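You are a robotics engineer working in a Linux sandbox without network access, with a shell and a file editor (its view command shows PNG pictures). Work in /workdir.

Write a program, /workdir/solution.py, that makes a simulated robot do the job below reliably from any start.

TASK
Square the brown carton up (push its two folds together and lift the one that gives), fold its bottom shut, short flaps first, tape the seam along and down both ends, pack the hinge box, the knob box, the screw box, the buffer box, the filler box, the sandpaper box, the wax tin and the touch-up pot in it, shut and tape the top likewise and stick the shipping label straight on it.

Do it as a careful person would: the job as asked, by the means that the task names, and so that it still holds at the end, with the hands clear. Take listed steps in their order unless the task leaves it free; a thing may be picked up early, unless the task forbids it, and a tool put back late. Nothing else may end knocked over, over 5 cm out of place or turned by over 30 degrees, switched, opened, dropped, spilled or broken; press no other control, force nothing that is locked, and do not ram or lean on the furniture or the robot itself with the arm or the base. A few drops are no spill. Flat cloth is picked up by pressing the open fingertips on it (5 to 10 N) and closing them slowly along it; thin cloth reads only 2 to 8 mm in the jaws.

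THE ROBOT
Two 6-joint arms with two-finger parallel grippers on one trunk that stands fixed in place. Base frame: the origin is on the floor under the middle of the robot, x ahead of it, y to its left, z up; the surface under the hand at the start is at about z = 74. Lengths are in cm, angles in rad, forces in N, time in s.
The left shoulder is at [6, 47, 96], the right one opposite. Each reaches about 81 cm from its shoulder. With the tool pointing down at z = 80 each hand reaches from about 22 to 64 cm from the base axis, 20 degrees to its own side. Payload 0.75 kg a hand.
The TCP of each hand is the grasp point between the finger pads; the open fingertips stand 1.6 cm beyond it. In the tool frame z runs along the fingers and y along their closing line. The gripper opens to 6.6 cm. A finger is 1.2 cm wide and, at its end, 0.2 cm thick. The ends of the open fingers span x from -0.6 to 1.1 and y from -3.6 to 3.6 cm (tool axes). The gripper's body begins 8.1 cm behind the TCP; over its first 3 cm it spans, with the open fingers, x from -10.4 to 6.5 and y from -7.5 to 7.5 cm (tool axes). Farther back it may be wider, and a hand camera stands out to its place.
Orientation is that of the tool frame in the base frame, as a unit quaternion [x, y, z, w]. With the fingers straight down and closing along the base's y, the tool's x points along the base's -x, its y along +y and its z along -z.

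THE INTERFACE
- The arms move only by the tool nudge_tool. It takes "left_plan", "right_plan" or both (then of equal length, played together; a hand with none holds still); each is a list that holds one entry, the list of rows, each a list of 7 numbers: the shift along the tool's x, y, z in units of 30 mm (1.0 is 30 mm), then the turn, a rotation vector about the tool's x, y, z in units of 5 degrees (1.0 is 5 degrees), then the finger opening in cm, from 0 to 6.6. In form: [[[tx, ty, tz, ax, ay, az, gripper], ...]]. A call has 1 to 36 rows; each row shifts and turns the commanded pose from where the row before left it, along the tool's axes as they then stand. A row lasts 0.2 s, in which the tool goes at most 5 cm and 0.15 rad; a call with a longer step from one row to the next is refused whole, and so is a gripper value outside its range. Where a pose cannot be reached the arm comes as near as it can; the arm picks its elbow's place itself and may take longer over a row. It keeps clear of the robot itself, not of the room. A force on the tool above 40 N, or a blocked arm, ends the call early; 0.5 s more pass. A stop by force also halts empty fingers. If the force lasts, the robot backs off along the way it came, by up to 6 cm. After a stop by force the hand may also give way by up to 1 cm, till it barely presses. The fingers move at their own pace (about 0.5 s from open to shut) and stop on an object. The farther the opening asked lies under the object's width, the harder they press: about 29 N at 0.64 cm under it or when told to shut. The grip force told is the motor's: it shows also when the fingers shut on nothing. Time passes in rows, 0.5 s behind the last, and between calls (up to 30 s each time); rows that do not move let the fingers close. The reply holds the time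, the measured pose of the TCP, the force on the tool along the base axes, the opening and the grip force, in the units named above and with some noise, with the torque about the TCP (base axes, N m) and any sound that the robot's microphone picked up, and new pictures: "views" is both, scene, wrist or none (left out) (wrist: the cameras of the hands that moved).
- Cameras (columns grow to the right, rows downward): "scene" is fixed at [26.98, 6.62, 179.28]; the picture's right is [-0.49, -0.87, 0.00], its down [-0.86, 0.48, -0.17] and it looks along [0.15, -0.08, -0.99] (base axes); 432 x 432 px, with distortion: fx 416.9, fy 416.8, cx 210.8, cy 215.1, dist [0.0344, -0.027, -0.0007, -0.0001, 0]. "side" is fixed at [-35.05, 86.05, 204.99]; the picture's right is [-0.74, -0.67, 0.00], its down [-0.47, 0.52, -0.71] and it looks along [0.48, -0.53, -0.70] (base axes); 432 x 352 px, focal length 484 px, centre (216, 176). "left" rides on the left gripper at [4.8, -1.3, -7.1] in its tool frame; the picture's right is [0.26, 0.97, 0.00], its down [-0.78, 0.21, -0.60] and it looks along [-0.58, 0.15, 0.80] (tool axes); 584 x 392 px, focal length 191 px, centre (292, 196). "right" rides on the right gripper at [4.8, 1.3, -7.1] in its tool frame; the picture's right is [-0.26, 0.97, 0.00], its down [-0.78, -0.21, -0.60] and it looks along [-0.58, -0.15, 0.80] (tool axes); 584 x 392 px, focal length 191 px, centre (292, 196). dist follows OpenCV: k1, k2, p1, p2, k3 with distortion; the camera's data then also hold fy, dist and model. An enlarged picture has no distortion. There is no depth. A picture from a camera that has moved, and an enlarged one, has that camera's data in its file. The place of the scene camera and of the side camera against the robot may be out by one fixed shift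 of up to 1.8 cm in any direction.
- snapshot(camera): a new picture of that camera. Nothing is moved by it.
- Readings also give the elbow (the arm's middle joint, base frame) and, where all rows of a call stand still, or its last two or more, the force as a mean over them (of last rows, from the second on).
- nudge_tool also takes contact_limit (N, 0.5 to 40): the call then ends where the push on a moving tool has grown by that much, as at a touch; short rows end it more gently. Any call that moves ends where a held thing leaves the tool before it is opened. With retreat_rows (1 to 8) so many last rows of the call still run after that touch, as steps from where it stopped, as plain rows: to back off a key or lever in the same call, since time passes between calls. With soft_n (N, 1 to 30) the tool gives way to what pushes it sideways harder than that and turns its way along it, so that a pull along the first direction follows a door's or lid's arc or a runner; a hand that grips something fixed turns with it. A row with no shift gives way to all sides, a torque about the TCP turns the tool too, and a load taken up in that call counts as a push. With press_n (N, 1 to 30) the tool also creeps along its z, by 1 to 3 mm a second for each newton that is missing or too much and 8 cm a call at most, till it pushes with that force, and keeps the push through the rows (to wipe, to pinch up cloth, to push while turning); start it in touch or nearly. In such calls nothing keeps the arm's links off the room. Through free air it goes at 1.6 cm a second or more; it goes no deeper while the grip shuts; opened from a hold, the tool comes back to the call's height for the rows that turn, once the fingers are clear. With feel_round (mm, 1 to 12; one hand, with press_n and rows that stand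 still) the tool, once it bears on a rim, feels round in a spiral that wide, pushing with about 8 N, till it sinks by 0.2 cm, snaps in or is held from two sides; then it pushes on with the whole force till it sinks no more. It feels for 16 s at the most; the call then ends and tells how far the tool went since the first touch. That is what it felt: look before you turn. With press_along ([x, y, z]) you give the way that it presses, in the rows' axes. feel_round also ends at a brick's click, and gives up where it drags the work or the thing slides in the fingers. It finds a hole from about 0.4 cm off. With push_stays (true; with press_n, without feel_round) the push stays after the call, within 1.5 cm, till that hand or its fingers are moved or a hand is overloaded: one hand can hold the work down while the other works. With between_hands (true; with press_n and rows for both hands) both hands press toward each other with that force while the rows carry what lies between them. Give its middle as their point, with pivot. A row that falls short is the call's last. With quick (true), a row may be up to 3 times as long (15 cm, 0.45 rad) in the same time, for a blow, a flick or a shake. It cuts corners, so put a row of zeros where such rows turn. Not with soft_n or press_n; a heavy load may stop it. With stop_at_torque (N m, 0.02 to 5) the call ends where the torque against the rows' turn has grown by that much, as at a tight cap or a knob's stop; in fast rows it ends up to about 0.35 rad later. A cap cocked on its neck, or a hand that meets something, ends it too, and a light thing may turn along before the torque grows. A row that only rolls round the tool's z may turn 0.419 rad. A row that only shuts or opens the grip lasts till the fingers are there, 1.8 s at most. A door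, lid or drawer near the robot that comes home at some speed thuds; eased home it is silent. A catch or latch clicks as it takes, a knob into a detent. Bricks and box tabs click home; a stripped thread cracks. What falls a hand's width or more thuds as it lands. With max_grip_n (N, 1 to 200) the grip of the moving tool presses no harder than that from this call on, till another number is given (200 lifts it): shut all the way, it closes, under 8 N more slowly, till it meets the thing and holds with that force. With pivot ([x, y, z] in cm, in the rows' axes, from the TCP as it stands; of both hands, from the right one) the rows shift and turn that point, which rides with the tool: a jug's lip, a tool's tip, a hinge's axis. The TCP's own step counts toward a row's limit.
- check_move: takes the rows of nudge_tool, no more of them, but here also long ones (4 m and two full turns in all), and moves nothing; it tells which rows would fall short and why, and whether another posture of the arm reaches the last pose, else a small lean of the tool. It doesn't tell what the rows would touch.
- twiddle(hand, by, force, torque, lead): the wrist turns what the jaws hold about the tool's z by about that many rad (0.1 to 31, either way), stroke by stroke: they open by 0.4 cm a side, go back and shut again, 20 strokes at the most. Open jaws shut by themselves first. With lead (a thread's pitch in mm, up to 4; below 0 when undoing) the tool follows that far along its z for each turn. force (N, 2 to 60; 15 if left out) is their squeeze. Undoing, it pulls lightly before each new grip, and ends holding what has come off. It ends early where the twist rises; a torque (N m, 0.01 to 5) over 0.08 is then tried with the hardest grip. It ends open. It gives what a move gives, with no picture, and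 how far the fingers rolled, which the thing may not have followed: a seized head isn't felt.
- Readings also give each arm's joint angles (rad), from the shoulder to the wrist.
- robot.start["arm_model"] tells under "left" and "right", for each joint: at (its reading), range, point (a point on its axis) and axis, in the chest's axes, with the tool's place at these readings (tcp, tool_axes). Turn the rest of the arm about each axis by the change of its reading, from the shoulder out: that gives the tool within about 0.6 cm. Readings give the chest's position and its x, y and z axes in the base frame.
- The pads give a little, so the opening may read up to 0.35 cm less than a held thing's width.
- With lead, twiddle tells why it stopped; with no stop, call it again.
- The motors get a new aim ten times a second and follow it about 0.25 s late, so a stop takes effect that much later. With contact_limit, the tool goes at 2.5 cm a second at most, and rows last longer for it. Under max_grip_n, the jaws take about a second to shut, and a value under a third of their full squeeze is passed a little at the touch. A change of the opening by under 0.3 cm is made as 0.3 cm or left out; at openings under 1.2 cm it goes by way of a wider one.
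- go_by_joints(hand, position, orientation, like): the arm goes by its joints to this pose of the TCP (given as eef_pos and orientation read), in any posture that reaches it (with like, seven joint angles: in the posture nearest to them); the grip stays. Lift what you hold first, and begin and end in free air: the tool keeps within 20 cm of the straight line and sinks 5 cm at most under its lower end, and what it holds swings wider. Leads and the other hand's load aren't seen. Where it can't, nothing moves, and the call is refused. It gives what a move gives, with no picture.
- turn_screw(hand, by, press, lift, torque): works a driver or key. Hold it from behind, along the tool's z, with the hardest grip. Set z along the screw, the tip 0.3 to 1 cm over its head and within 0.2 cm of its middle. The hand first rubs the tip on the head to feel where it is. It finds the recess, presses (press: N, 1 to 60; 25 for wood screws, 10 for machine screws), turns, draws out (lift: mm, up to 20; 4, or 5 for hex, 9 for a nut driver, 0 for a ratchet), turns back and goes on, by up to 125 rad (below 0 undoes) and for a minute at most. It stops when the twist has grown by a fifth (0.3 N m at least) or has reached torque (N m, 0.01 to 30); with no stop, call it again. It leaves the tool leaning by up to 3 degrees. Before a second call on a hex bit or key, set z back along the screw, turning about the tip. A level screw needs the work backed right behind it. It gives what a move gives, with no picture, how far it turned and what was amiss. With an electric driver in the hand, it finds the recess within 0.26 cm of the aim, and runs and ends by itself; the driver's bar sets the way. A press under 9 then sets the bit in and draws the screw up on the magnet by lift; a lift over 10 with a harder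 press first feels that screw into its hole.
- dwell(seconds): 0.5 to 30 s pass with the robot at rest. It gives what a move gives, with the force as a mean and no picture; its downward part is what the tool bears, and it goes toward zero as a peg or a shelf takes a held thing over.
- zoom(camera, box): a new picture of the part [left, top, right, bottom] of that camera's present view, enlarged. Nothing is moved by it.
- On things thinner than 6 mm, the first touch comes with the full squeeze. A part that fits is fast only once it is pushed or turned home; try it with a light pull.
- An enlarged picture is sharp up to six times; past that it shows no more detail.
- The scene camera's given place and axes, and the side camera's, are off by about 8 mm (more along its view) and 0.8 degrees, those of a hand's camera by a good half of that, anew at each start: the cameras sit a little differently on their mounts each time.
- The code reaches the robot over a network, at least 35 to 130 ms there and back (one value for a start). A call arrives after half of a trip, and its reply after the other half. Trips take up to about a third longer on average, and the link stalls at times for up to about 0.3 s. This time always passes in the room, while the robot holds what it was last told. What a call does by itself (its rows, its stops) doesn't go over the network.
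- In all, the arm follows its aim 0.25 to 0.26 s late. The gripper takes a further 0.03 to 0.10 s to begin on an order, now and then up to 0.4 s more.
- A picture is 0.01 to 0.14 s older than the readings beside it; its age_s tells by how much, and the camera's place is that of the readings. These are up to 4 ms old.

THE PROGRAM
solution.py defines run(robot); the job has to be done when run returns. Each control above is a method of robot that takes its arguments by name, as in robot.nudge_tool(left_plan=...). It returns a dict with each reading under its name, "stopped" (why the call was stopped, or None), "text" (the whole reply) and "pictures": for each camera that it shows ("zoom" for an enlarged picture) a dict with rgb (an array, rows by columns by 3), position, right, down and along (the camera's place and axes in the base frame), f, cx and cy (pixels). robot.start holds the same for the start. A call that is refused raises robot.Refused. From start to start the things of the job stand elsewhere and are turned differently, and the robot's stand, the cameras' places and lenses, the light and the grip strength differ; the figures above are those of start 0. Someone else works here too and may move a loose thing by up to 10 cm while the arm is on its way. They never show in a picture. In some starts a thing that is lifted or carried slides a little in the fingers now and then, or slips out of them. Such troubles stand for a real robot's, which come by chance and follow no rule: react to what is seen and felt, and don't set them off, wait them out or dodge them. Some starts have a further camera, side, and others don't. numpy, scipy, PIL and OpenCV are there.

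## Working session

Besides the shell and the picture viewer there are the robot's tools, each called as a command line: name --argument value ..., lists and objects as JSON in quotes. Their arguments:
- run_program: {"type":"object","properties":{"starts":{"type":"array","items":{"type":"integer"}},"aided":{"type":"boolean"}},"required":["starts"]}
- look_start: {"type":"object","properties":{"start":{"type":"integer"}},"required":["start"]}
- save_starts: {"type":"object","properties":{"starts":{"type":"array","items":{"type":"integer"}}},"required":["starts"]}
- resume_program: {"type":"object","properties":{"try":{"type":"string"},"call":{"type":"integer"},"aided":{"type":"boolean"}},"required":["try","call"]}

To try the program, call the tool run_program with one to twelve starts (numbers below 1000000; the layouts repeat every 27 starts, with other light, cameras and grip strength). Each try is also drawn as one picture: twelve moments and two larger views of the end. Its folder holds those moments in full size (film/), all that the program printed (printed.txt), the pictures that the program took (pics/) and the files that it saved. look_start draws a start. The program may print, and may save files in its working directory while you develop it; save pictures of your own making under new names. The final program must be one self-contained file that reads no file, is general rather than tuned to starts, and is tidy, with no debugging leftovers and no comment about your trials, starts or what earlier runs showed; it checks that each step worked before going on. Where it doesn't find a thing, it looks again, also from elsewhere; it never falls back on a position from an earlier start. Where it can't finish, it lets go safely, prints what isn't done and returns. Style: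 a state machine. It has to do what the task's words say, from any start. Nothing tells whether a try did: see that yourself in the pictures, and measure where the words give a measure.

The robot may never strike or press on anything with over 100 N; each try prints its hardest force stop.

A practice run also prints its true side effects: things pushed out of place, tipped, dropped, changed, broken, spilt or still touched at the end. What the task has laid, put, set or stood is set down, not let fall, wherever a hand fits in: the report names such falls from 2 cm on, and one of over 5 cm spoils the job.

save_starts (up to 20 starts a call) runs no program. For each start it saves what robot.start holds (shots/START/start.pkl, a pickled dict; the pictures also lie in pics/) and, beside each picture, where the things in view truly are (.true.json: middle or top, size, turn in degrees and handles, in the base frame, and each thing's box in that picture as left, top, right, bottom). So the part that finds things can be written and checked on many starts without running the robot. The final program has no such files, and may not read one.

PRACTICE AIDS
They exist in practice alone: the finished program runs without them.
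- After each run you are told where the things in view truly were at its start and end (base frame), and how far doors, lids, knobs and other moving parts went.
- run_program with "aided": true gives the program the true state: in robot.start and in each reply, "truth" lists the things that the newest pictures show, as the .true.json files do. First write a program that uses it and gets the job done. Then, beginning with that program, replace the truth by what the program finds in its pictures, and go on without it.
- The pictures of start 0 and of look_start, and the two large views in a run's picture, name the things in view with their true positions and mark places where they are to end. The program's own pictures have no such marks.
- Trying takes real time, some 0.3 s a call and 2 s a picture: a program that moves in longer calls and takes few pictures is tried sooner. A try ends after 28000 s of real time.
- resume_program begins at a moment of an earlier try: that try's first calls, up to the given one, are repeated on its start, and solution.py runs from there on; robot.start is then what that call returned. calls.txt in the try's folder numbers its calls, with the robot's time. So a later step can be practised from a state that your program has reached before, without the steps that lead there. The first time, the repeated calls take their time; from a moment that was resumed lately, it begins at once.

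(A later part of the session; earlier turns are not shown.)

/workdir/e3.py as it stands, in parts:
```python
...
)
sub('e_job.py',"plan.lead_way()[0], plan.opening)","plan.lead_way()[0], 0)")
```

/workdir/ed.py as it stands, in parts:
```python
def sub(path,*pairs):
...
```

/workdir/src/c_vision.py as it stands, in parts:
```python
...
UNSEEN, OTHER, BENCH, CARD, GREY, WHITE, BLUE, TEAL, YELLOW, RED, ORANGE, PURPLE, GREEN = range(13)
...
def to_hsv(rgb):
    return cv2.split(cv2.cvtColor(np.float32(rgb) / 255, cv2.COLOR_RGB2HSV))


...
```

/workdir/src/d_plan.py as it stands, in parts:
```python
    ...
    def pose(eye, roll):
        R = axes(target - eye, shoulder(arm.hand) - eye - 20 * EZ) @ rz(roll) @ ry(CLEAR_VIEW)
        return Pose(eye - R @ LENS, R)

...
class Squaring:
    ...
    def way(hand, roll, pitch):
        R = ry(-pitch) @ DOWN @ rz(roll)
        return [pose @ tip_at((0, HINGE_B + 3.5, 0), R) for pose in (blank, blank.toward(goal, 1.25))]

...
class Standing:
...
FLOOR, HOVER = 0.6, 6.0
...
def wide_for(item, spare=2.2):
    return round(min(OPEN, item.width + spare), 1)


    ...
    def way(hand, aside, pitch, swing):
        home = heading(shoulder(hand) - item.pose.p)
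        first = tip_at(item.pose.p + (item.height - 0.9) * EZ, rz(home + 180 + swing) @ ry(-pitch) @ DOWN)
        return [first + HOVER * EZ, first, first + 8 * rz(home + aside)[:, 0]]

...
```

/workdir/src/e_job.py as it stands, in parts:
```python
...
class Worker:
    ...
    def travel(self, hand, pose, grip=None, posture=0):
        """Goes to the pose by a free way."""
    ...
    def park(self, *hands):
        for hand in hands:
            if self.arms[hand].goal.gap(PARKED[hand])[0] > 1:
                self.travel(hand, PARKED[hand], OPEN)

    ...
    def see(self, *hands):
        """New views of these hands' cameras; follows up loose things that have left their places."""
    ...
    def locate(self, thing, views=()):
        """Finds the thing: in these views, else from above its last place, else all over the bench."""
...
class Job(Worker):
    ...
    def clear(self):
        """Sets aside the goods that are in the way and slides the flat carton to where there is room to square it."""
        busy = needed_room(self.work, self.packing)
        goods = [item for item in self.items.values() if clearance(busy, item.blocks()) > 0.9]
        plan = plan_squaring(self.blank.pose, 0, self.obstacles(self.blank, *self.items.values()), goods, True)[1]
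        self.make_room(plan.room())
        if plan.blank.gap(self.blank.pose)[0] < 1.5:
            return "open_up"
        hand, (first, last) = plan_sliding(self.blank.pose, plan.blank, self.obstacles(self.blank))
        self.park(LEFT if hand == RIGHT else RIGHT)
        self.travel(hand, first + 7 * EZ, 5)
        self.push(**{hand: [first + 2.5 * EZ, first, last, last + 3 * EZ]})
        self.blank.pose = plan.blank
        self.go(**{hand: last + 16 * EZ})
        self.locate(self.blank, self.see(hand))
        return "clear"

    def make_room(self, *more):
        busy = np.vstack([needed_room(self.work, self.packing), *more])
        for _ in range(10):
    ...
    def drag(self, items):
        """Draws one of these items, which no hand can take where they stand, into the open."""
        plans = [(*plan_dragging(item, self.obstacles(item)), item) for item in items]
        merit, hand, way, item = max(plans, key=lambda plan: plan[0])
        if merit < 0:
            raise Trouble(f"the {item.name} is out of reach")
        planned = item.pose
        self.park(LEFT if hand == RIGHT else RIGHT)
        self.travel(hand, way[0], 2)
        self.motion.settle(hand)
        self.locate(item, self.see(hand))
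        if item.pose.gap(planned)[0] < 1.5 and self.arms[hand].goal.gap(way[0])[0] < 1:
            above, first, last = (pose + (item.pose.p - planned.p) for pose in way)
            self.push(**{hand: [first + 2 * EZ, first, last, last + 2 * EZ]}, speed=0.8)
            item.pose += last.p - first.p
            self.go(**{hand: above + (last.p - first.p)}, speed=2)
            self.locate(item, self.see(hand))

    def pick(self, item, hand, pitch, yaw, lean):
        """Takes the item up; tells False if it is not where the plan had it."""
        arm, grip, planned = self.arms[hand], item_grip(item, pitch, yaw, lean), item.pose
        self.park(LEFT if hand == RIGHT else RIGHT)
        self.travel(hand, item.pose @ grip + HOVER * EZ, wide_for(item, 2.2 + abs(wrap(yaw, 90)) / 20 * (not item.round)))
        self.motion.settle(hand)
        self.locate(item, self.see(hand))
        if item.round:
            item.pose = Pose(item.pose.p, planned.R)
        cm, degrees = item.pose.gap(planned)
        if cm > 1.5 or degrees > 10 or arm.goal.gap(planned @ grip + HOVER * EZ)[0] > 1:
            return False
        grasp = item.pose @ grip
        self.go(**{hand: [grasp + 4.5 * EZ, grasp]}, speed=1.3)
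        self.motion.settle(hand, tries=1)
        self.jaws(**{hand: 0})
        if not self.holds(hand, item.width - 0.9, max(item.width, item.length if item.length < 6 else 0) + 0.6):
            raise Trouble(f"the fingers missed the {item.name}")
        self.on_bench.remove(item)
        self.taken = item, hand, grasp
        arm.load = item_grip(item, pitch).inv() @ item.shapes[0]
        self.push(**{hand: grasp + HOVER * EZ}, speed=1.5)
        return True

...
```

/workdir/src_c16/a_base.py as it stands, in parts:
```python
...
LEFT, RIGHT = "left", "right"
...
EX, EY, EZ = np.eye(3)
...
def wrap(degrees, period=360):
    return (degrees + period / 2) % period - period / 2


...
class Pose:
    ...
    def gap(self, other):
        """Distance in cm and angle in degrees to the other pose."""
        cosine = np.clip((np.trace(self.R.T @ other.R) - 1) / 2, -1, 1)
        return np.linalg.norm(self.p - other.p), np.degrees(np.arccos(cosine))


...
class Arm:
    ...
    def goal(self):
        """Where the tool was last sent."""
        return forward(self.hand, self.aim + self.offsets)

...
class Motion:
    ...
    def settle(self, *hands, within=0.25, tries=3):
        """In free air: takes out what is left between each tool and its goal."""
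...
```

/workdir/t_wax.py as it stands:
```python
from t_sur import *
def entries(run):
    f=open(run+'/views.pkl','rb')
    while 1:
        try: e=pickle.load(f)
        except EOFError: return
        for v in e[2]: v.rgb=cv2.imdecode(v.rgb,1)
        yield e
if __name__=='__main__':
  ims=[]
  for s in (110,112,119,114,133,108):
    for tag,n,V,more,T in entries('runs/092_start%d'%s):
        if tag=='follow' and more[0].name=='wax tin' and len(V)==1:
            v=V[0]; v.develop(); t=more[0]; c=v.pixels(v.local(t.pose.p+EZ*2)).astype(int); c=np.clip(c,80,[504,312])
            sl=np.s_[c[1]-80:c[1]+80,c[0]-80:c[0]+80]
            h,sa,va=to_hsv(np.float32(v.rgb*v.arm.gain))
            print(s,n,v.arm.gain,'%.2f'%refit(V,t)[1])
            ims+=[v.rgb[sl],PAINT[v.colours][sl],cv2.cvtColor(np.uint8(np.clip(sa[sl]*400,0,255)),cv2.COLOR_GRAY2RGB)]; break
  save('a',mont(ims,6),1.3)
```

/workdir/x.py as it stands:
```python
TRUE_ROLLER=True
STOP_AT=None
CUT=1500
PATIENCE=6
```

```bash
cd /workdir; sed -n 1,235p src/c_vision.py; cat t_wax2.py
```

```text
# ---------------------------------------------------------------- pictures

UNSEEN, OTHER, BENCH, CARD, GREY, WHITE, BLUE, TEAL, YELLOW, RED, ORANGE, PURPLE, GREEN = range(13)
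BENCH_RGB = vec(84, 96, 79)
PALETTE = {GREY: (0, 360, 0, 0.2, 0.3), BENCH: (72, 155, 0.09, 0.4, 0.19), WHITE: (0, 360, 0, 0.2, 0.66),
           CARD: (20, 47, 0.3, 0.68, 0.17), BLUE: (200, 245, 0.4, 1, 0.1), TEAL: (158, 198, 0.36, 1, 0.1),
           YELLOW: (44, 66, 0.55, 1, 0.15), RED: (340, 372, 0.45, 1, 0.12), ORANGE: (12, 38, 0.68, 1, 0.15),
           PURPLE: (252, 300, 0.3, 1, 0.1), GREEN: (92, 145, 0.4, 1, 0.1)}
FINGERTIPS = np.array([(0.55, -3.35, TIP), (0.3, 3.6, TIP)])


def to_hsv(rgb):
    return cv2.split(cv2.cvtColor(np.float32(rgb) / 255, cv2.COLOR_RGB2HSV))


class View:
    """A hand camera's picture and the joint angles it was taken at."""

    def __init__(self, arm, picture):
        self.arm, self.rgb = arm, picture["rgb"]
        self.f, self.centre = picture["f"], vec(picture["cx"], picture["cy"])
        self.joints, self.way = inverse(arm.hand, arm.reported, arm.joints), arm.way.copy()
        self.seat = arm.reported.inv() @ Pose(picture["position"], axes(picture["along"], picture["right"]))
        self.develop()

    def place(self):
        arm = self.arm
        self.pose = forward(arm.hand, self.joints + arm.offsets + arm.play * self.way) @ self.seat @ arm.mount
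        return self.pose

    def develop(self):
        """Sorts the pixels into the colours of PALETTE: hue from, hue to, saturation from, to, least brightness."""
        hue, saturation, value = to_hsv(cv2.GaussianBlur(np.float32(self.rgb * self.arm.gain), (0, 0), 0.5))
        self.colours = np.where(value > 0.27, OTHER, UNSEEN).astype(np.uint8)
        for colour, (h0, h1, s0, s1, v0) in PALETTE.items():
            self.colours[((hue - h0) % 360 <= h1 - h0) & (saturation >= s0) & (saturation <= s1) & (value > v0)] = colour
        bench = np.uint8(self.colours == BENCH)
        self.colours[bench > cv2.dilate(cv2.erode(bench, np.ones((3, 3))), np.ones((3, 3)))] = OTHER
        self.place()

    def local(self, points):
        return (points - self.pose.p) @ self.pose.R

    def pixels(self, local):
        return self.centre - 0.5 + self.f * local[..., :2] / np.maximum(local[..., 2:], 1e-3)

    def colour_at(self, points, colours=None):
        colours = self.colours if colours is None else colours
        u, v = np.moveaxis(np.round(self.pixels(self.local(points))).astype(int), -1, 0)
        height, width = colours.shape
        inside = (u >= 0) & (u < width) & (v >= 0) & (v < height)
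        return np.where(inside, colours[v * inside, u * inside], UNSEEN)


def balance(arm, views):
    """Sets the camera's colour gains by the green of the bench."""
    points = np.mgrid[27:62:0.7, -50:35:0.7, TABLE:TABLE + 1].reshape(3, -1).T
    rgb = np.hstack([np.dstack([view.colour_at(points, band) for band in cv2.split(view.rgb)]) for view in views])
    hue, saturation, value = to_hsv(rgb)
    arm.gain = BENCH_RGB / np.median(rgb[(abs(hue - 130) < 65) & (abs(saturation - 0.27) < 0.18) & (value > 0.2)], axis=0)


def find_fingertips(view, mask):
    pixels = np.argwhere(cv2.morphologyEx(mask, cv2.MORPH_OPEN, np.ones((2, 2))))[:, ::-1]
    found = []
    for side in (-1, 1):
        end, root = view.pixels(view.seat.inv() @ np.array([(1, side * 3.4, TIP), (2, side * 4.3, -3)]))
        near = pixels[np.linalg.norm(pixels - end, axis=1) < 35]
        reach = near @ unit(end - root)
        found.append(near[reach > reach.max() - 2].mean(axis=0))
    return np.array(found)


def match_features(views, masks):
    """Pairs of rays to the same spot: the numbers of the two views and the ray in each."""
    sift = cv2.SIFT_create(contrastThreshold=0.02, enable_precise_upscale=True)
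    features, pairs = [], []
    for i, view in enumerate(views):
        free = 1 - cv2.dilate(masks[view.arm.hand], np.ones((13, 13)))
        keys, looks = sift.detectAndCompute(cv2.cvtColor(view.rgb, cv2.COLOR_RGB2GRAY), free)
        if len(keys) < 10:
            continue
        rays = np.array([[*((vec(*key.pt) + 0.5 - view.centre) / view.f), 1] for key in keys])
        looks = np.sqrt(looks / looks.sum(axis=1, keepdims=True))
        for j, other_rays, other_looks in features:
            unlike = np.sqrt(np.maximum(2 - 2 * looks @ other_looks.T, 0))
            best, two = unlike.argmin(axis=1), np.partition(unlike, 1, axis=1)
            sure = (unlike.argmin(axis=0)[best] == np.arange(len(best))) & (two[:, 0] < 0.75 * two[:, 1])
            pairs += [(i, j, *rays[k], *other_rays[best[k]]) for k in np.flatnonzero(sure)]
        features.append((i, rays, looks))
    return np.array(pairs)


def ray_misses(views, pairs):
    """By how many pixels each pair of rays fails to meet."""
    places, turns = map(np.array, zip(*[(pose.p, pose.R) for pose in map(View.place, views)]))
    i, j = pairs[:, :2].astype(int).T
    a, b = np.einsum("nij,nj->ni", turns[i], pairs[:, 2:5]), np.einsum("nij,nj->ni", turns[j], pairs[:, 5:])
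    base = places[j] - places[i]
    slopes = [np.einsum("nij,ni->nj", turns[k], np.cross(base, ray))[:, :2] for k, ray in ((i, b), (j, a))]
    return views[0].f * (a * np.cross(base, b)).sum(axis=1) / np.linalg.norm(np.hstack(slopes), axis=1)


class Calibration:
    """Finds the joint offsets, gear play and camera mounts under which views taken with open fingers agree."""

    SPREAD = np.tile(np.repeat([1, 2.5, 0.12, 0.35, 0.5], [3, 3, 6, 3, 3]), 2)

    def __init__(self, views):
        self.views, self.tips, masks = views, {}, {}
        for hand in SIDE:
            own = [view for view in views if view.arm.hand == hand]
            balance(own[0].arm, own)
            masks[hand] = np.uint8(np.percentile([(view.rgb * view.arm.gain).max(axis=2) for view in own], 85, axis=0) < 78)
            self.tips[hand] = own[0], find_fingertips(own[0], masks[hand])
        self.pairs = match_features(views, masks)
        self.x = np.zeros(len(self.SPREAD))
        self.height = None
        self.solve(20, 12, 8, 5, 3, 2, 1.4, 1, 0.7, 0.7, 0.7)

    def mean_height(self):
        return np.mean([view.pose.p[2] for view in self.views])

    def misses(self, x):
        others = [x / self.SPREAD]
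        for (view, seen), part in zip(self.tips.values(), x.reshape(2, -1)):
            arm, side = view.arm, -SIDE[view.arm.hand]
            arm.offsets, arm.play = part[:6], part[6:12]
            arm.mount = Pose(part[12:15], from_rotvec(np.radians(part[15:])))
            others.append((view.pixels((view.seat @ arm.mount).inv() @ (FINGERTIPS * vec(1, side, 1))[::side]) - seen).ravel())
        rays = ray_misses(self.views, self.pairs)
        return np.concatenate([rays, *others, [(self.mean_height() - self.height) / 0.01] if self.height else []])

    def solve(self, *scales):
        count = len(self.pairs)
        for scale in scales:
            now = self.misses(self.x)
            slopes = np.array([(self.misses(self.x + step * 1e-4) - now) / 1e-4 for step in np.eye(len(self.x))])
            weights = np.r_[0.3 / (1 + (now[:count] / scale) ** 2) / max(1, scale), np.ones(len(now) - count)]
            self.x = self.x - np.linalg.solve(slopes * weights @ slopes.T, slopes @ (weights * now))
        self.agreeing = (abs(self.misses(self.x)[:count]) < 1).sum()
        for view in self.views:
            view.develop()

    def lower(self, cm):
        """Corrects a calibration under which the bench seems too high by so much."""
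        self.height = self.mean_height() - 0.65 * cm
        self.solve(1, 0.7, 0.7)


# ---------------------------------------------------------------- fitting outlines

def look_of(own, partly=(), maybe=(), hiding=range(BLUE, GREEN + 1)):
    """What each colour says for a thing being there: its own, those it partly has, may have, or may hide behind."""
    worth = np.full(GREEN + 1, -1, np.float32)
    for colours, value in ((hiding, -0.4), ((UNSEEN, OTHER, *maybe), 0), (partly, 0.05), (own, 1)):
        worth[list(colours)] = value
    return worth


class Window:
    """The part of a view in which a thing is fitted, with each pixel's worth."""

    def __init__(self, view, look, points, margin):
        self.view, self.margin = view, margin
        local = view.local(points)
        self.range = np.linalg.norm(local.mean(axis=0))
        pixels = view.pixels(np.c_[local[:, :2], np.maximum(local[:, 2], 1)])
        border = margin * view.f / max(local[:, 2].mean(), 8)
        size = view.colours.shape[::-1]
        self.low = np.clip(pixels.min(axis=0) - border, 0, size).astype(int)
        high = np.clip(pixels.max(axis=0) + border, 0, size).astype(int)
        self.worth = look[view.colours[self.low[1]:high[1], self.low[0]:high[0]]] * (local[:, 2].max() > 3)
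        self.own = (self.worth == 1).sum()
        self.zoom = 1
        if self.own and max(self.worth.shape) < 110:
            self.zoom = 2
            self.worth = cv2.resize(self.worth, None, fx=2, fy=2)
        self.weight = min(1, self.range / 25) / self.zoom ** 2

    def draw(self, shapes):
        """The outline of convex shapes, each given by its corners."""
        mask = np.zeros(self.worth.shape, np.uint8)
        for shape in shapes:
            local = self.view.local(shape)
            front = local[:, 2] > 1
            if not front.all():
                a, b = local[front][:, None], local[~front][None]
                local = np.vstack([local[front], (a + (b - a) * (1 - a[..., 2:]) / (b - a)[..., 2:]).reshape(-1, 3)])
            if len(local):
                pixels = (self.view.pixels(local) - self.low + 0.5) * self.zoom - 0.5
                cv2.fillConvexPoly(mask, cv2.convexHull(np.int32(pixels * 16)), 1, shift=4)
        return mask

    def score(self, shapes):
        mask = self.draw(shapes)
        return self.weight * cv2.mean(self.worth, mask)[0] * cv2.countNonZero(mask)

    def tally(self, shapes):
        """Inside the outline: own, alien, telling and all pixels; in a ring round it: own and telling pixels."""
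        mask = self.draw(shapes)
        reach = int(self.margin / 2 * self.zoom * self.view.f / self.range)
        inside, ring = self.worth[mask > 0], self.worth[cv2.dilate(mask, np.ones((2 * reach + 1,) * 2)) > mask]
        return self.weight * vec((inside > 0.5).sum(), (inside < -0.3).sum(), (inside != 0).sum(), len(inside),
                                 (ring > 0.5).sum(), (ring != 0).sum())


def climb(score, x, steps, halvings=4):
    """Pattern search for the highest score."""
    x, best, steps = np.array(x, float), score(x), np.diag(np.array(steps, float))
    for _ in range(halvings + 1):
        for _ in range(12):
            before = x
            for step in steps[steps.any(axis=1)]:
                for trial in (x + step, x - step):
                    value = score(trial)
                    if value > best:
                        x, best = trial, value
                        break
            if x is before:
                break
            value = score(2 * x - before)
            if value > best:
                x, best = 2 * x - before, value
        steps = steps / 2
    return best, x


def fit(views, look, model, starts, steps, margin=3.0, most=6, prior=lambda x: 0):
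    """Fits model(x), a list of convex shapes, to the views; returns x and how well it matches, 1 at best."""
    points = np.vstack([shape for x in starts for shape in model(x)])
    windows = sorted((Window(view, look, points, margin) for view in views), key=lambda w: -w.own * w.weight * w.zoom ** 2)
    windows = [window for window in windows[:most] if window.own > 15]
from t_wax import *
from collections import defaultdict
B=[];W=[];M=defaultdict(list)
for run in sorted(glob.glob('runs/092_*')+glob.glob('runs/091_*')+glob.glob('runs/089_*')):
    k=0;b=[];w=[]
    for tag,n,V,more,T in entries(run):
        if tag=='follow' and len(V)==1:
            v=V[0]; t=more[0]
            if t.name=='wax tin':
                k+=1
                if k>4: continue
            v.develop(); M[t.name].append(refit(V,t)[1])
            rgb=cv2.GaussianBlur(np.float32(v.rgb*v.arm.gain),(0,0),.5); g=rgb[...,1]-np.maximum(rgb[...,0],rgb[...,2])
            if t.name=='wax tin':
                p=v.pixels(v.local(t.pose@drum(vec(0,0,0),1.8,t.height,t.height))).astype(int); m=cv2.fillConvexPoly(np.zeros(g.shape,np.uint8),cv2.convexHull(np.int32(p)),1)>0
                x=g[m&(v.colours==BENCH)]
                if len(x)>100: w.append(np.percentile(x,[10,50]).round())
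            else:
                b.append(np.percentile(g[v.colours==BENCH],99))
    print(run[5:],'bench99 max %.0f'%max(b or [0]),*w)
for k,m in M.items(): print(k,len(m),np.sort(m)[:8])
```

```bash
cd /workdir; cp -r src src_c17; cat ed.py; python3 - <<'E'
from ed import *
sub('c_vision.py','''        hue, saturation, value = to_hsv(cv2.GaussianBlur(np.float32(self.rgb * self.arm.gain), (0, 0), 0.5))
''','''        rgb = cv2.GaussianBlur(np.float32(self.rgb * self.arm.gain), (0, 0), 0.5)
        hue, saturation, value = to_hsv(rgb)
''','''        bench = np.uint8(self.colours == BENCH)
''','''        glossy_green = rgb[..., 1] - np.maximum(rgb[..., 0], rgb[..., 2]) > 22
        self.colours[glossy_green & np.isin(self.colours, (BENCH, GREY, WHITE))] = GREEN
        bench = np.uint8(self.colours == BENCH)
''')
sub('e_job.py','''        self.park(LEFT if hand == RIGHT else RIGHT)
        self.travel(hand, item.pose @ grip + HOVER * EZ, wide_for(item, 2.2 + abs(wrap(yaw, 90)) / 20 * (not item.round)))
        self.motion.settle(hand)
        self.locate(item, self.see(hand))
        if item.round:
            item.pose = Pose(item.pose.p, planned.R)
        cm, degrees = item.pose.gap(planned)
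        if cm > 1.5 or degrees > 10 or arm.goal.gap(planned @ grip + HOVER * EZ)[0] > 1:
            return False
''','''        if not self.hover(item, hand, planned @ grip + HOVER * EZ, wide_for(item, 2.2 + abs(wrap(yaw, 90)) / 20 * (not item.round))):
            return False
''','''        planned = item.pose
        self.park(LEFT if hand == RIGHT else RIGHT)
        self.travel(hand, way[0], 2)
        self.motion.settle(hand)
        self.locate(item, self.see(hand))
        if item.pose.gap(planned)[0] < 1.5 and self.arms[hand].goal.gap(way[0])[0] < 1:
''','''        planned = item.pose
        if self.hover(item, hand, way[0], 2):
''','''    def pick(self, item, hand, pitch, yaw, lean):
''','''    def hover(self, item, hand, pose, grip):
        """Brings the hand over the item and measures it from there; tells whether it still stands as it did."""
        planned = item.pose
        self.park(LEFT if hand == RIGHT else RIGHT)
        self.travel(hand, pose, grip)
        self.motion.settle(hand)
        self.locate(item, self.see(hand))
        if item.round:
            item.pose = Pose(item.pose.p, planned.R)
        cm, degrees = item.pose.gap(planned)
        if cm > 1.5 or degrees > 10:
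            return False
        if self.arms[hand].goal.gap(pose)[0] > 1:
            self.travel(hand, pose, grip)
            self.motion.settle(hand)
        return True

    def pick(self, item, hand, pitch, yaw, lean):
''')
E
cat t_wax.py | head -20; ./mk.sh x.py; (time python3 t_wax2.py) 2>&1 | tail -14
```

```text
def sub(path,*pairs):
    s=open('/workdir/src/'+path).read()
    for a,b in zip(pairs[::2],pairs[1::2]):
        if isinstance(a,tuple):
            assert s.count(a[0])==1,(a[0],s.count(a[0])); i=s.index(a[0]); j=s.index(a[1],i+1) if a[1] else len(s); s=s[:i]+b+s[j:]
        else:
            assert s.count(a)==1,(a,s.count(a)); s=s.replace(a,b)
    open('/workdir/src/'+path,'w').write(s)
from t_sur import *
def entries(run):
    f=open(run+'/views.pkl','rb')
    while 1:
        try: e=pickle.load(f)
        except EOFError: return
        for v in e[2]: v.rgb=cv2.imdecode(v.rgb,1)
        yield e
if __name__=='__main__':
  ims=[]
  for s in (110,112,119,114,133,108):
    for tag,n,V,more,T in entries('runs/092_start%d'%s):
        if tag=='follow' and more[0].name=='wax tin' and len(V)==1:
            v=V[0]; v.develop(); t=more[0]; c=v.pixels(v.local(t.pose.p+EZ*2)).astype(int); c=np.clip(c,80,[504,312])
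            sl=np.s_[c[1]-80:c[1]+80,c[0]-80:c[0]+80]
            h,sa,va=to_hsv(np.float32(v.rgb*v.arm.gain))
            print(s,n,v.arm.gain,'%.2f'%refit(V,t)[1])
            ims+=[v.rgb[sl],PAINT[v.colours][sl],cv2.cvtColor(np.uint8(np.clip(sa[sl]*400,0,255)),cv2.COLOR_GRAY2RGB)]; break
  save('a',mont(ims,6),1.3)
flat carton 42 [0.61 0.71 0.73 0.81 0.83 0.84 0.85 0.86]
tape gun 135 [0.89 0.91 0.91 0.92 0.92 0.92 0.92 0.93]
filler box 27 [0.96 0.98 0.98 0.99 0.99 0.99 1.   1.  ]
sandpaper box 17 [0.93 0.98 0.98 0.99 1.   1.   1.   1.  ]
buffer box 23 [-0.1  -0.09  0.02  0.07  0.92  0.96  0.97  0.98]
wax tin 33 [0.85 0.85 0.86 0.87 0.87 0.9  0.91 0.91]
knob box 59 [0.74 0.83 0.83 0.85 0.87 0.87 0.87 0.88]
touch-up pot 28 [0.64 0.77 0.79 0.83 0.85 0.85 0.86 0.89]
screw box 88 [0.92 0.95 0.95 0.97 0.97 0.97 0.98 0.98]
shipping label 2 [0.96 1.  ]

real	0m26.698s
user	0m25.909s
sys	0m0.995s
```

```bash
cd /workdir; cat tp.sh; for s in 121 126 128 133 114; do echo == $s; ./tp.sh 092 $s; done
```

```text
#!/bin/bash
# tp.sh run start : compact tape passes
awk '/^STATE tape/{printf "\n @%s ",$3;k=""} /^  TAPE/{if($2!=k){printf " %s:",$2;k=$2;c=-1}; v=$4"/"$5; if($3!=c+1)printf "<%s>",$3; c=$3; if(v!=w&&!(v=="0.0/0.00"&&$3==0))printf "(%s)",v; w=v; printf "%s%s",($6=="RIP"?"*":"-"),($8=="SNAP"?"S":""); if($9!="."&&T)printf "[%s]",$9; n=$7} /^STATE return_gun/{printf " =%s",n} /^TROUBLE/{printf " TROUBLE "} END{print ""}' T=$3 $(ls -d runs/$1*_start$2|tail -1)/log.txt
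== 121

 @134  N:*-*- S:*-*-*-*-*-*-*-*-*-*-*-*- F:**--<3.4>(0.0/0.40)-<3.4>(1.1/0.30)- TROUBLE 
 @232  N:-<0>(0.0/0.40)-<0>(1.1/0.30)-<0>(-1.1/0.30)-<0>(2.0/0.30)-(0.0/0.00)---<2>(0.0/0.40)-<2>(1.1/0.30)-<2>(-1.1/0.30)-<2>(2.0/0.30)- S:---<1>(0.0/0.40)-<1>(1.1/0.30)-<1>(-1.1/0.30)-<1>(2.0/0.30)- TROUBLE 
 @313  N:-<0>(0.0/0.40)-<0>(1.1/0.30)-<0>(-1.1/0.30)-<0>(2.0/0.30)-(0.0/0.00)---<2>(0.0/0.40)-<2>(1.1/0.30)-<2>(-1.1/0.30)-<2>(2.0/0.30)- S:---<1>(0.0/0.40)-<1>(1.1/0.30)-<1>(-1.1/0.30)-<1>(2.0/0.30)- TROUBLE 
 @394  TROUBLE  TROUBLE 
 @441  TROUBLE  TROUBLE 
== 126

 @153  N:-<0>(0.0/0.40)**-- S:*-*-*-*-*-*-*-*-*-*--*-* F:---<1>(0.0/0.40)-<1>(1.1/0.30)-<1>(-1.1/0.30)-<1>(2.0/0.30)-<3>(0.0/0.00)-<3.4>(0.0/0.40)-<3.4>(1.1/0.30)-S<3.4>(-1.1/0.30)-<3.4>(2.0/0.30)- TROUBLE 
 @264  N:-<0>(0.0/0.40)-<0>(1.1/0.30)-<0>(-1.1/0.30)-<0>(2.0/0.30)-(0.0/0.00)---<2>(0.0/0.40)-<2>(1.1/0.30)-<2>(-1.1/0.30)-<2>(2.0/0.30)- S:--*---<4>(0.0/0.40)-<4>(1.1/0.30)-<4>(-1.1/0.30)-<4>(2.0/0.30)- TROUBLE 
 @347  N:-<0>(0.0/0.40)-<0>(1.1/0.30)-<0>(-1.1/0.30)-<0>(2.0/0.30)-(0.0/0.00)---<2>(0.0/0.40)-<2>(1.1/0.30)-<2>(-1.1/0.30)-<2>(2.0/0.30)- S:---<1>(0.0/0.40)-<1>(1.1/0.30)-<1>(-1.1/0.30)-<1>(2.0/0.30)- TROUBLE 
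 @427  TROUBLE  TROUBLE 
 @466  TROUBLE  TROUBLE  TROUBLE 
== 128

 @155  N:**-* S:*-*-*-*-*-*-*-*-*-*---<20>(0.0/0.40)-<20>(1.1/0.30)*-*- F:(1.1/0.00)*--* =17
 @438  N:*-*- S:*---<2>(0.0/0.40)-<2>(1.1/0.30)*-*-*-*-*---<12>(1.1/0.40)-<12>(2.2/0.30)-<12>(0.0/0.30)-<12>(3.1/0.30)-<14>(1.1/0.30)*-*-*-*-*-<23.4>(1.1/0.40)-<23.4>(2.2/0.30)-<23.4>(0.0/0.30)-<23.4>(3.1/0.30)- F:(1.1/0.00)---<1>(1.1/0.40)-<1>(2.2/0.30)-<1>(0.0/0.30)- TROUBLE 
 @556  N:*---<2>(0.0/0.40)-<2>(1.1/0.30)-<2>(-1.1/0.30)-<2>(2.0/0.30)- S:---<1>(0.0/0.40)*--*-*-*-*-*-*-*-*-*-*-<23.4>* F:--*-<3.4>(0.0/0.40)-<3.4>(1.1/0.30)-<3.4>(-1.1/0.30)-<3.4>(2.0/0.30)- =14
 @667  N:-<0>(0.0/0.40)-<0>(1.1/0.30)-<0>(-1.1/0.30)-<0>(2.0/0.30)-(0.0/0.00)---<2>(0.0/0.40)-<2>(1.1/0.30)-<2>(-1.1/0.30)-<2>(2.0/0.30)- S:--*-*-*-*-*---<12>(0.0/0.40)-<12>(1.1/0.30)*-*-*-*-*-** F:(1.1/0.00)***-<3.4>(1.1/0.40)* =16
 @782  N:-<0>(0.0/0.40)-<0>(1.1/0.30)*---<2>(1.1/0.40)-<2>(2.2/0.30)-<2>(0.0/0.30)-<2>(3.1/0.30)- S:(1.1/0.00)--*-*-*--**-*-*-*-*---<20>(1.1/0.40)-<20>(2.2/0.30)-<20>(0.0/0.30)***-<23.4>(0.0/0.40)-<23.4>(1.1/0.30)-<23.4>(-1.1/0.30)-<23.4>(2.0/0.30)- F:**--<3.4>(0.0/0.40)-<3.4>(1.1/0.30)*S
== 133

 @119  N:*-*- S:-*-*-*-**-*-*---<14>(0.0/0.40)*--**-*-*- F:**-* =17
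 @423  N:*---<2>(0.0/0.40)-<2>(1.1/0.30)-<2>(-1.1/0.30)-<2>(2.0/0.30)- S:***-*-*-*-*--*-*-*---<19>(0.0/0.40)-<19>(1.1/0.30)-<19>(-1.1/0.30)-<19>(2.0/0.30)-<21>(0.0/0.00)---<22>(0.0/0.40)-<22>(1.1/0.30)-<22>(-1.1/0.30)-<22>(2.0/0.30)- TROUBLE 
 @528  N:*-*- S:*-**--*-*--**-*-*-*-*-*- F:**-* =17
== 114

 @138  N:*--* S:*--*-*-*--*--*-*-*-*-*-* F:*-*-<3.4>(0.0/0.40)-<3.4>(1.1/0.30)-<3.4>(-1.1/0.30)-<3.4>(2.0/0.30)- =15
 @240  N:*-** S:---<1>(0.0/0.40)-<1>(1.1/0.30)-<1>(-1.1/0.30)-<1>(2.0/0.30)-<3>(0.0/0.00)-*-*-*-*-*-*--**-*-*-<23.4>(0.0/0.40)-<23.4>(1.1/0.30)-<23.4>(-1.1/0.30)-<23.4>(2.0/0.30)- F:**-* =16
 @594  N:*-** S:--*-*-*-*-*-*-*--**-*-*- F:***- =17
```

```bash
cd /workdir; for s in 121 126 114; do echo == $s; ./tp.sh 092 $s 1 | sed -n 2p; done; echo; awk '/^STATE tape/{n++} n==1' runs/092_start121/log.txt | grep -v TAPE | sed -n '1,200p' | cut -c1-190 | awk 'NR<14 || NR>36' | head -40
```

```text
== 121
 @134  N:*[-0.2,-14.2,-3.6,L-14]-[-0.4,-14.1,-2.6,L-14]*[-0.4,-14.1,-1.6,L-14]-[-0.4,-14.0,-0.6,L-15] S:*[-0.3,-12.0,1.4,L-11]-*-*-*-*-*-*[-0.1,0.3,1.5,L-8]-*-*-*-*-*-[-0.5,11.4,1.4,L16] F:*[-1.0,13.4,-1.9,L61]*[-1.3,13.4,-2.9,L60]-[-1.8,13.5,-4.1,L59]-[-1.8,13.5,-5.1,L59]<3.4>(0.0/0.40)-[-2.9,13.7,-6.1,L56]<3.4>(1.1/0.30)-[-2.7,13.9,-9.4,L58] TROUBLE 
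== 126
 @153  N:-[-0.2,-13.9,-4.2,L-15]<0>(0.0/0.40)*[0.1,-13.7,-4.5,L-13]*[-0.1,-13.7,-3.5,L-13]-[-0.4,-13.7,-2.7,L-13]-[-0.4,-13.8,-1.9,L-13] S:*[-0.5,-11.0,1.4,L-13]-*-*-*-*-*-*[-0.8,0.8,1.4,L-10]-*-*-*--[-1.0,8.0,1.4,L8]*-*[-0.9,10.7,1.4,L16] F:-[-2.2,13.8,-3.0,L55]-[-2.5,13.9,-4.2,L55]-[-2.5,14.0,-5.1,L54]<1>(0.0/0.40)-[-3.3,14.3,-4.9,L51]<1>(1.1/0.30)-[-2.5,14.2,-5.0,L51]<1>(-1.1/0.30)-[-5.0,14.2,-4.7,L51]<1>(2.0/0.30)-[-2.3,14.3,-4.7,L51]<3>(0.0/0.00)-[-4.1,14.3,-6.7,L52]<3.4>(0.0/0.40)-[-3.8,14.5,-7.4,L50]<3.4>(1.1/0.30)-S[-3.6,14.4,-10.1,L52]<3.4>(-1.1/0.30)-[-5.4,14.4,-6.0,L50]<3.4>(2.0/0.30)-[-2.6,14.4,-9.4,L52] TROUBLE 
== 114
 @138  N:*[-0.1,-13.8,-2.9,L-17]-[0.2,-13.8,-2.2,L-17]-[-0.1,-13.8,-0.8,L-18]*[0.0,-13.3,0.7,L-17] S:*[-0.2,-12.6,1.3,L-11]--[0.1,-10.6,1.3,L-11]*-*-*--[0.3,-3.2,1.5,L-11]*--[0.9,-0.1,1.4,L-8]*-*-*-*-*-*[1.5,10.7,1.4,L16] F:*[-0.4,13.9,-2.3,L57]-[-0.3,13.8,-3.0,L57]*[-0.3,13.9,-4.0,L56]-[-0.3,13.9,-5.1,L56]<3.4>(0.0/0.40)-[-0.8,14.0,-5.9,L54]<3.4>(1.1/0.30)-[-0.1,14.0,-5.9,L54]<3.4>(-1.1/0.30)-[-2.2,14.1,-5.9,L54]<3.4>(2.0/0.30)-[0.6,14.0,-6.0,L54] =15

STATE tape 134 t 278
136 289 measure_gun:2121 r [45.5 -13.3 119.3] e[0.2 -0.2 -0.6] F[-8 -6 -12] g2.2 G31 T[0.27 -0.05 -0.05]
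137 290 settle:386 r [45.5 -13. 119.6] e[0.2 0.2 -0.3] F[5 4 -2] g2.2 G31 T[-0.07 0.21 0.01]
138 291 settle:386 r [45.4 -13.2 120.3] e[0.1 -0.1 0.4] F[7 4 -1] g2.2 G31 T[0.16 0.05 0.04]
139 292 settle:386 r [45.1 -13.2 120. ] e[-0.2 -0.1 0.1] F[6 3 -2] g2.2 G31 T[0.23 -0.05 -0.03]
140 296 measure_gun:2126 l [23.6 -11.3 111.8] e[-0.3 -0.2 -0.1] F[1 13 -3] g6.6
142 298 measure_gun:2126 l [29.2 -8. 112.6] e[-0.3 -0.1 0.1] F[0 -10 1] g6.6
  GUN m0.85 2 [0.13 -0.52 -0.07] 1.1 roller err [0.09 -0.71 -0.11] nominal err [-0.21 -0.19 -0.26]
144 302 tape:2136 l [29.6 -4.2 102.5] e[-0. 0. -0.1] F[-3 9 -4] g6.6
145 305 tape:2137 l [29.8 -4.8 93.3] e[0.2 -0.5 2.4] F[-4 0 21] g6.6
146 308 tape:2138 r [57. -22.2 108.3] e[0.2 -0.3 -0.5] F[-11 -2 -8] g2.2 G30 T[0. -0.18 -0.13]
147 309 lay:1722 r [55.7 -21.4 104.9] e[0.2 -0.4 -0.8] F[11 2 -2] g2.2 G31 T[-0.01 0.02 0.12]
148 311 lay:1727 r [53.8 -19.9 105.3] e[0.9 -1.3 -0.7] F[15 0 -1] g2.2 G31 T[-0.35 -0.46 0.12] heard: rip
178 347 lay:1727 r [36.9 -6. 111.8] e[0.3 -0.1 -0. ] F[6 5 6] g2.2 G31 T[-0.06 0.38 0.1 ] heard: rip
179 349 lay:1727 r [35.3 -4.7 111.9] e[0.2 0. -0. ] F[6 5 6] g2.2 G31 T[-0.14 0.32 0.05]
180 350 lay:1727 r [33.8 -3.6 112. ] e[0.2 -0. -0.1] F[4 6 6] g2.2 G31 T[-0.18 0.32 0.03] heard: rip
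181 351 lay:1727 r [32.3 -2.4 112.1] e[0.2 -0. -0.1] F[4 7 5] g2.2 G31 T[-0.14 0.34 -0.01]
182 353 lay:1727 r [30.7 -1.2 112.2] e[0. 0. 0.1] F[4 8 6] g2.2 G30 T[-0.14 0.32 -0.04] heard: rip
183 354 lay:1727 r [29.3 -0.1 112.2] e[-0.1 0. -0. ] F[2 10 5] g2.2 G31 T[-0.16 0.27 -0.09]
184 355 lay:1727 r [27.9 1.1 112.3] e[-0.1 -0. 0.1] F[2 8 6] g2.2 G31 T[-0.12 0.28 -0.06] heard: rip
185 357 lay:1727 r [26.5 2.3 112. ] e[-0.1 0.1 -0. ] F[2 11 5] g2.2 G31 T[-0.06 0.2 -0.1 ]
187 360 tape:2147 r [14.2 8.1 108.8] e[-0.1 -0. -1.1] F[3 -11 -6] g2.2 G31 T[0.23 0.27 0.16]
188 362 lay:1722 r [12.3 11. 102.9] e[0.1 0.1 -1.1] F[4 -14 -5] g2.2 G30 T[0.3 0.34 0.12]
189 363 lay:1727 r [14.1 9.5 103.1] e[-0.7 0.4 -1. ] F[-7 16 -6] g2.2 G31 T[0.48 0.41 -0.1 ] heard: rip
191 365 lay:1727 r [14.3 9.4 102.2] e[-0.4 0.3 -1. ] F[-6 16 -6] g2.2 G30 T[0.55 0.39 -0.06] heard: rip
193 366 lay:1727 r [14.5 9.4 101.1] e[-0.3 0.2 -1. ] F[-6 16 -5] g2.2 G31 T[0.5 0.4 -0.1]
195 368 lay:1727 r [14.5 9.3 100. ] e[-0.3 0.2 -1.2] F[-5 16 -6] g2.2 G31 T[0.49 0.43 -0.07]
197 370 seek:1711 r [15.1 8.9 99.9] e[-0.4 0.1 -1. ] F[-5 15 -6] g2.3 G31 T[0.51 0.49 -0.14]
199 372 seek:1711 r [15.7 10.2 96. ] e[-0.4 0.4 -4.9] F[-10 33 -15] g2.3 G31 T[0.51 0.48 -0.24]
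201 372 seek:1711 r [15.7 10.1 95.7] e[0. 0. 0.] F[0 -2 -3] g2.3 G31 T[0.28 0.09 0.03] stopped in row 1 (right hand): the arm was blocked; the commanded pose is now the measured one
  NOTE 201 seek:1711 stopped in row 1 (right hand): the arm was blocked; the commanded pose is now the measured one
TROUBLE tape 201 stopped in row 1 (right hand): the arm was blocked; the commanded pose is now the measured one [2148, 1732]
STATE recover 202 t 372
203 374 unhand:2373 l [35.4 -2.4 93.5] e[-0. -0.8 2.8] F[-1 1 1] g6.6
204 376 draw_back:1586 l [36.7 -0.8 103.3] e[0. -0.2 3.7] F[-1 1 -5] g6.6
205 377 draw_back:1586 r [10.9 9.4 97.5] e[0.1 -0. -0. ] F[1 -2 -7] g2.3 G31
206 378 draw_back:1586 r [10.9 9.5 103.2] e[-0. 0.1 -0.3] F[0 1 -8] g2.3 G31
207 380 draw_back:1586 r [10.8 9.6 108.6] e[-0.1 0.2 -0.5] F[2 -5 -8] g2.3 G30
208 383 park:1571 l [26.8 33.1 111.8] e[-1.2 0.2 1.8] F[4 -3 5] g6.6
210 397 return_gun:2162 r [41.2 -58.5 91.4] e[0.2 0.2 -0.3] F[1 -1 -1] g2.2 G31
```

```bash
cd /workdir; awk '/^STATE tape/{n++} n==1' runs/092_start126/log.txt | grep -v TAPE | cut -c1-190 | awk 'NR<14 || NR>36' | head -44; ls runs/092_start126/ runs/092_start126/pics | head -30
```

```text
STATE tape 153 t 311
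  ROUTE right room 0.3 at 0/33 clutter 0.2s
154 318 measure_gun:2121 r [45.1 -13.6 119.3] e[0.3 -0. -0.6] F[0 0 -3] g2.2 G22 T[0.15 -0.02 -0.04]
155 319 settle:386 r [45. -13.5 119.6] e[0.2 0.1 -0.3] F[8 7 2] g2.2 G22 T[-0.05 0.23 -0.04]
156 320 settle:386 r [44.9 -13.5 119.7] e[0.1 0. -0.2] F[9 6 3] g2.2 G22 T[0. 0.23 0.02]
157 324 measure_gun:2126 l [23.8 -11.4 111.4] e[-0.1 -0.1 -0.1] F[0 12 -3] g6.6
159 326 measure_gun:2126 l [29.4 -8.2 112.4] e[-0.1 -0.1 0.2] F[2 -10 2] g6.6
  GUN m0.87 2 [0.53 0. -0.07] 1.1 roller err [0.45 0.33 0.3 ] nominal err [0.14 0.29 -0.2 ]
161 330 tape:2136 l [29.1 -4.5 102.5] e[-0.2 -0.1 -0.1] F[-3 6 -2] g6.6
162 333 tape:2137 l [29.5 -4.9 93.4] e[0.2 -0.5 2.5] F[-3 0 21] g6.5
163 336 tape:2138 r [56.7 -22.9 107.8] e[0.1 -0.3 -0.4] F[-12 -2 -9] g2.2 G22 T[-0.06 -0.22 -0.13]
164 338 lay:1722 r [55.4 -22. 104.6] e[0.3 -0.3 -0.5] F[12 3 -2] g2.2 G22 T[-0.08 0.06 0.1 ]
165 339 lay:1727 r [53.3 -20.5 104.8] e[0.7 -0.9 -0.4] F[13 0 -3] g2.2 G21 T[-0.31 -0.38 0.14]
196 377 lay:1727 r [38.1 -8.2 111.9] e[0.1 -0.2 1. ] F[5 5 7] g2.2 G21 T[-0.07 0.44 0.11]
197 378 lay:1727 r [36.7 -6.9 112.1] e[0.1 -0.1 1. ] F[5 5 10] g2.2 G22 T[-0.04 0.36 0.03] heard: rip
198 380 lay:1727 r [35.5 -5.6 112.3] e[0.3 0.1 1. ] F[4 5 12] g2.2 G22 T[-0.02 0.42 0.01]
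199 381 lay:1727 r [34. -4.5 112.5] e[0.3 0. 1.1] F[5 5 12] g2.2 G22 T[-0.06 0.34 -0.02] heard: rip
200 382 lay:1727 r [32.4 -3.4 112.7] e[0.2 0.1 1.2] F[3 5 12] g2.2 G21 T[-0.01 0.32 -0.06]
201 384 lay:1727 r [31. -2.3 112.7] e[0.3 0. 1.1] F[3 7 11] g2.2 G22 T[-0.18 0.24 -0.04]
203 385 lay:1727 r [29.5 -1. 112.7] e[0.2 0. 1.1] F[2 7 11] g2.2 G22 T[-0.22 0.21 -0.03] heard: rip
204 387 lay:1727 r [28. 0.1 112.7] e[0.2 -0. 1.1] F[1 7 12] g2.2 G22 T[-0.18 0.23 -0.11]
205 388 lay:1727 r [26.5 1.2 112.6] e[0.1 -0.1 1.1] F[1 8 11] g2.2 G22 T[-0.26 0.07 -0.04] heard: rip
207 391 tape:2147 r [14.2 7.7 108.7] e[-0. 0.1 -1.1] F[3 -11 -6] g2.2 G22 T[0.3 0.35 0.15]
208 393 lay:1722 r [12.2 10.4 103.1] e[0.2 0.1 -1. ] F[4 -13 -5] g2.2 G22 T[0.28 0.38 0.19]
209 394 lay:1727 r [14.2 8.9 103.5] e[-0.6 0.4 -0.7] F[-7 14 -6] g2.3 G22 T[0.47 0.45 -0.09]
211 396 lay:1727 r [14.5 8.8 102.6] e[-0.5 0.2 -0.7] F[-7 16 -5] g2.4 G22 T[0.46 0.4 -0.16]
213 398 lay:1727 r [14.7 9. 101.8] e[-0.3 0.3 -0.5] F[-5 16 -5] g2.4 G23 T[0.47 0.36 -0.12]
215 400 seek:1711 r [15. 8.4 102.8] e[-0.6 0.4 -0.5] F[-6 15 -5] g2.4 G22 T[0.58 0.6 -0.16]
217 401 seek:1711 r [15.9 9.3 102.6] e[-0.2 0.3 -0.7] F[-6 15 -4] g2.4 G22 T[0.56 0.52 -0.18]
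219 403 seek:1711 r [14.4 7.6 102.8] e[-0.3 0.3 -0.6] F[-6 15 -5] g2.4 G22 T[0.56 0.46 -0.15]
221 405 seek:1711 r [16.3 9.8 102.8] e[-0.3 0.1 -0.6] F[-6 15 -5] g2.4 G22 T[0.5 0.4 -0.17]
223 407 lay:1727 r [15.1 8.7 100.6] e[0.1 0. -0.7] F[-4 14 -6] g2.4 G22 T[0.32 0.26 -0.2 ]
225 409 seek:1711 r [15.4 8.7 100.3] e[-0.3 0.4 -0.6] F[-6 15 -6] g2.4 G22 T[0.53 0.53 -0.2 ]
227 411 seek:1711 r [15.8 9.7 96.9] e[-0.4 0.5 -4. ] F[-10 30 -14] g2.5 G22 T[0.64 0.49 -0.18] heard: snap
229 412 seek:1711 r [14.9 7.8 101.7] e[-0.1 0.2 -0.6] F[-6 13 -5] g2.5 G22 T[0.39 0.42 -0.18]
231 414 seek:1711 r [16.6 10.4 97.7] e[-0.2 0.5 -3.9] F[-8 31 -12] g2.5 G22 T[0.59 0.51 -0.22]
233 415 tear_off:1738 r [16.3 10.1 95.9] e[0. 0. 0.] F[2 -10 -3] g2.5 G22 T[0.28 0.19 0.05] stopped in row 3 (right hand): the force on the tool passed its limit at 40 N (the readings are fr
  NOTE 233 tear_off:1738 stopped in row 3 (right hand): the force on the tool passed its limit at 40 N (the readings are from after the stop); the commanded pose is now the measured one
TROUBLE tape 233 stopped in row 3 (right hand): the force on the tool passed its limit at 40 N (the readings are from after the stop); the commanded pose is now the measured one [2153, 1738]
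STATE recover 234 t 415
235 417 unhand:2373 l [35.2 -2.7 93.6] e[0. -0.8 3. ] F[-1 1 1] g6.6
236 419 draw_back:1586 l [36.8 -1.2 103.5] e[0.3 -0.3 3.8] F[-1 -1 -4] g6.6
237 420 draw_back:1586 r [16.1 7.8 101.2] e[0.2 0.1 0.4] F[-2 12 -6] g2.5 G22
238 422 draw_back:1586 r [16.1 7.8 107.3] e[-0. 0. 0.1] F[0 0 -8] g2.5 G22
runs/092_start126/:
calls.txt
clutter.pkl
film
film.png
log.txt
pics
printed.txt
solution.py
state.pkl
views.pkl

runs/092_start126/pics:
000_left.json
000_left.png
000_right.json
000_right.png
000_scene.json
000_scene.png
000_side.json
000_side.png
001_left.json
001_left.png
001_right.json
001_right.png
002_left.json
002_left.png
002_right.json
002_right.png
003_left.json
```

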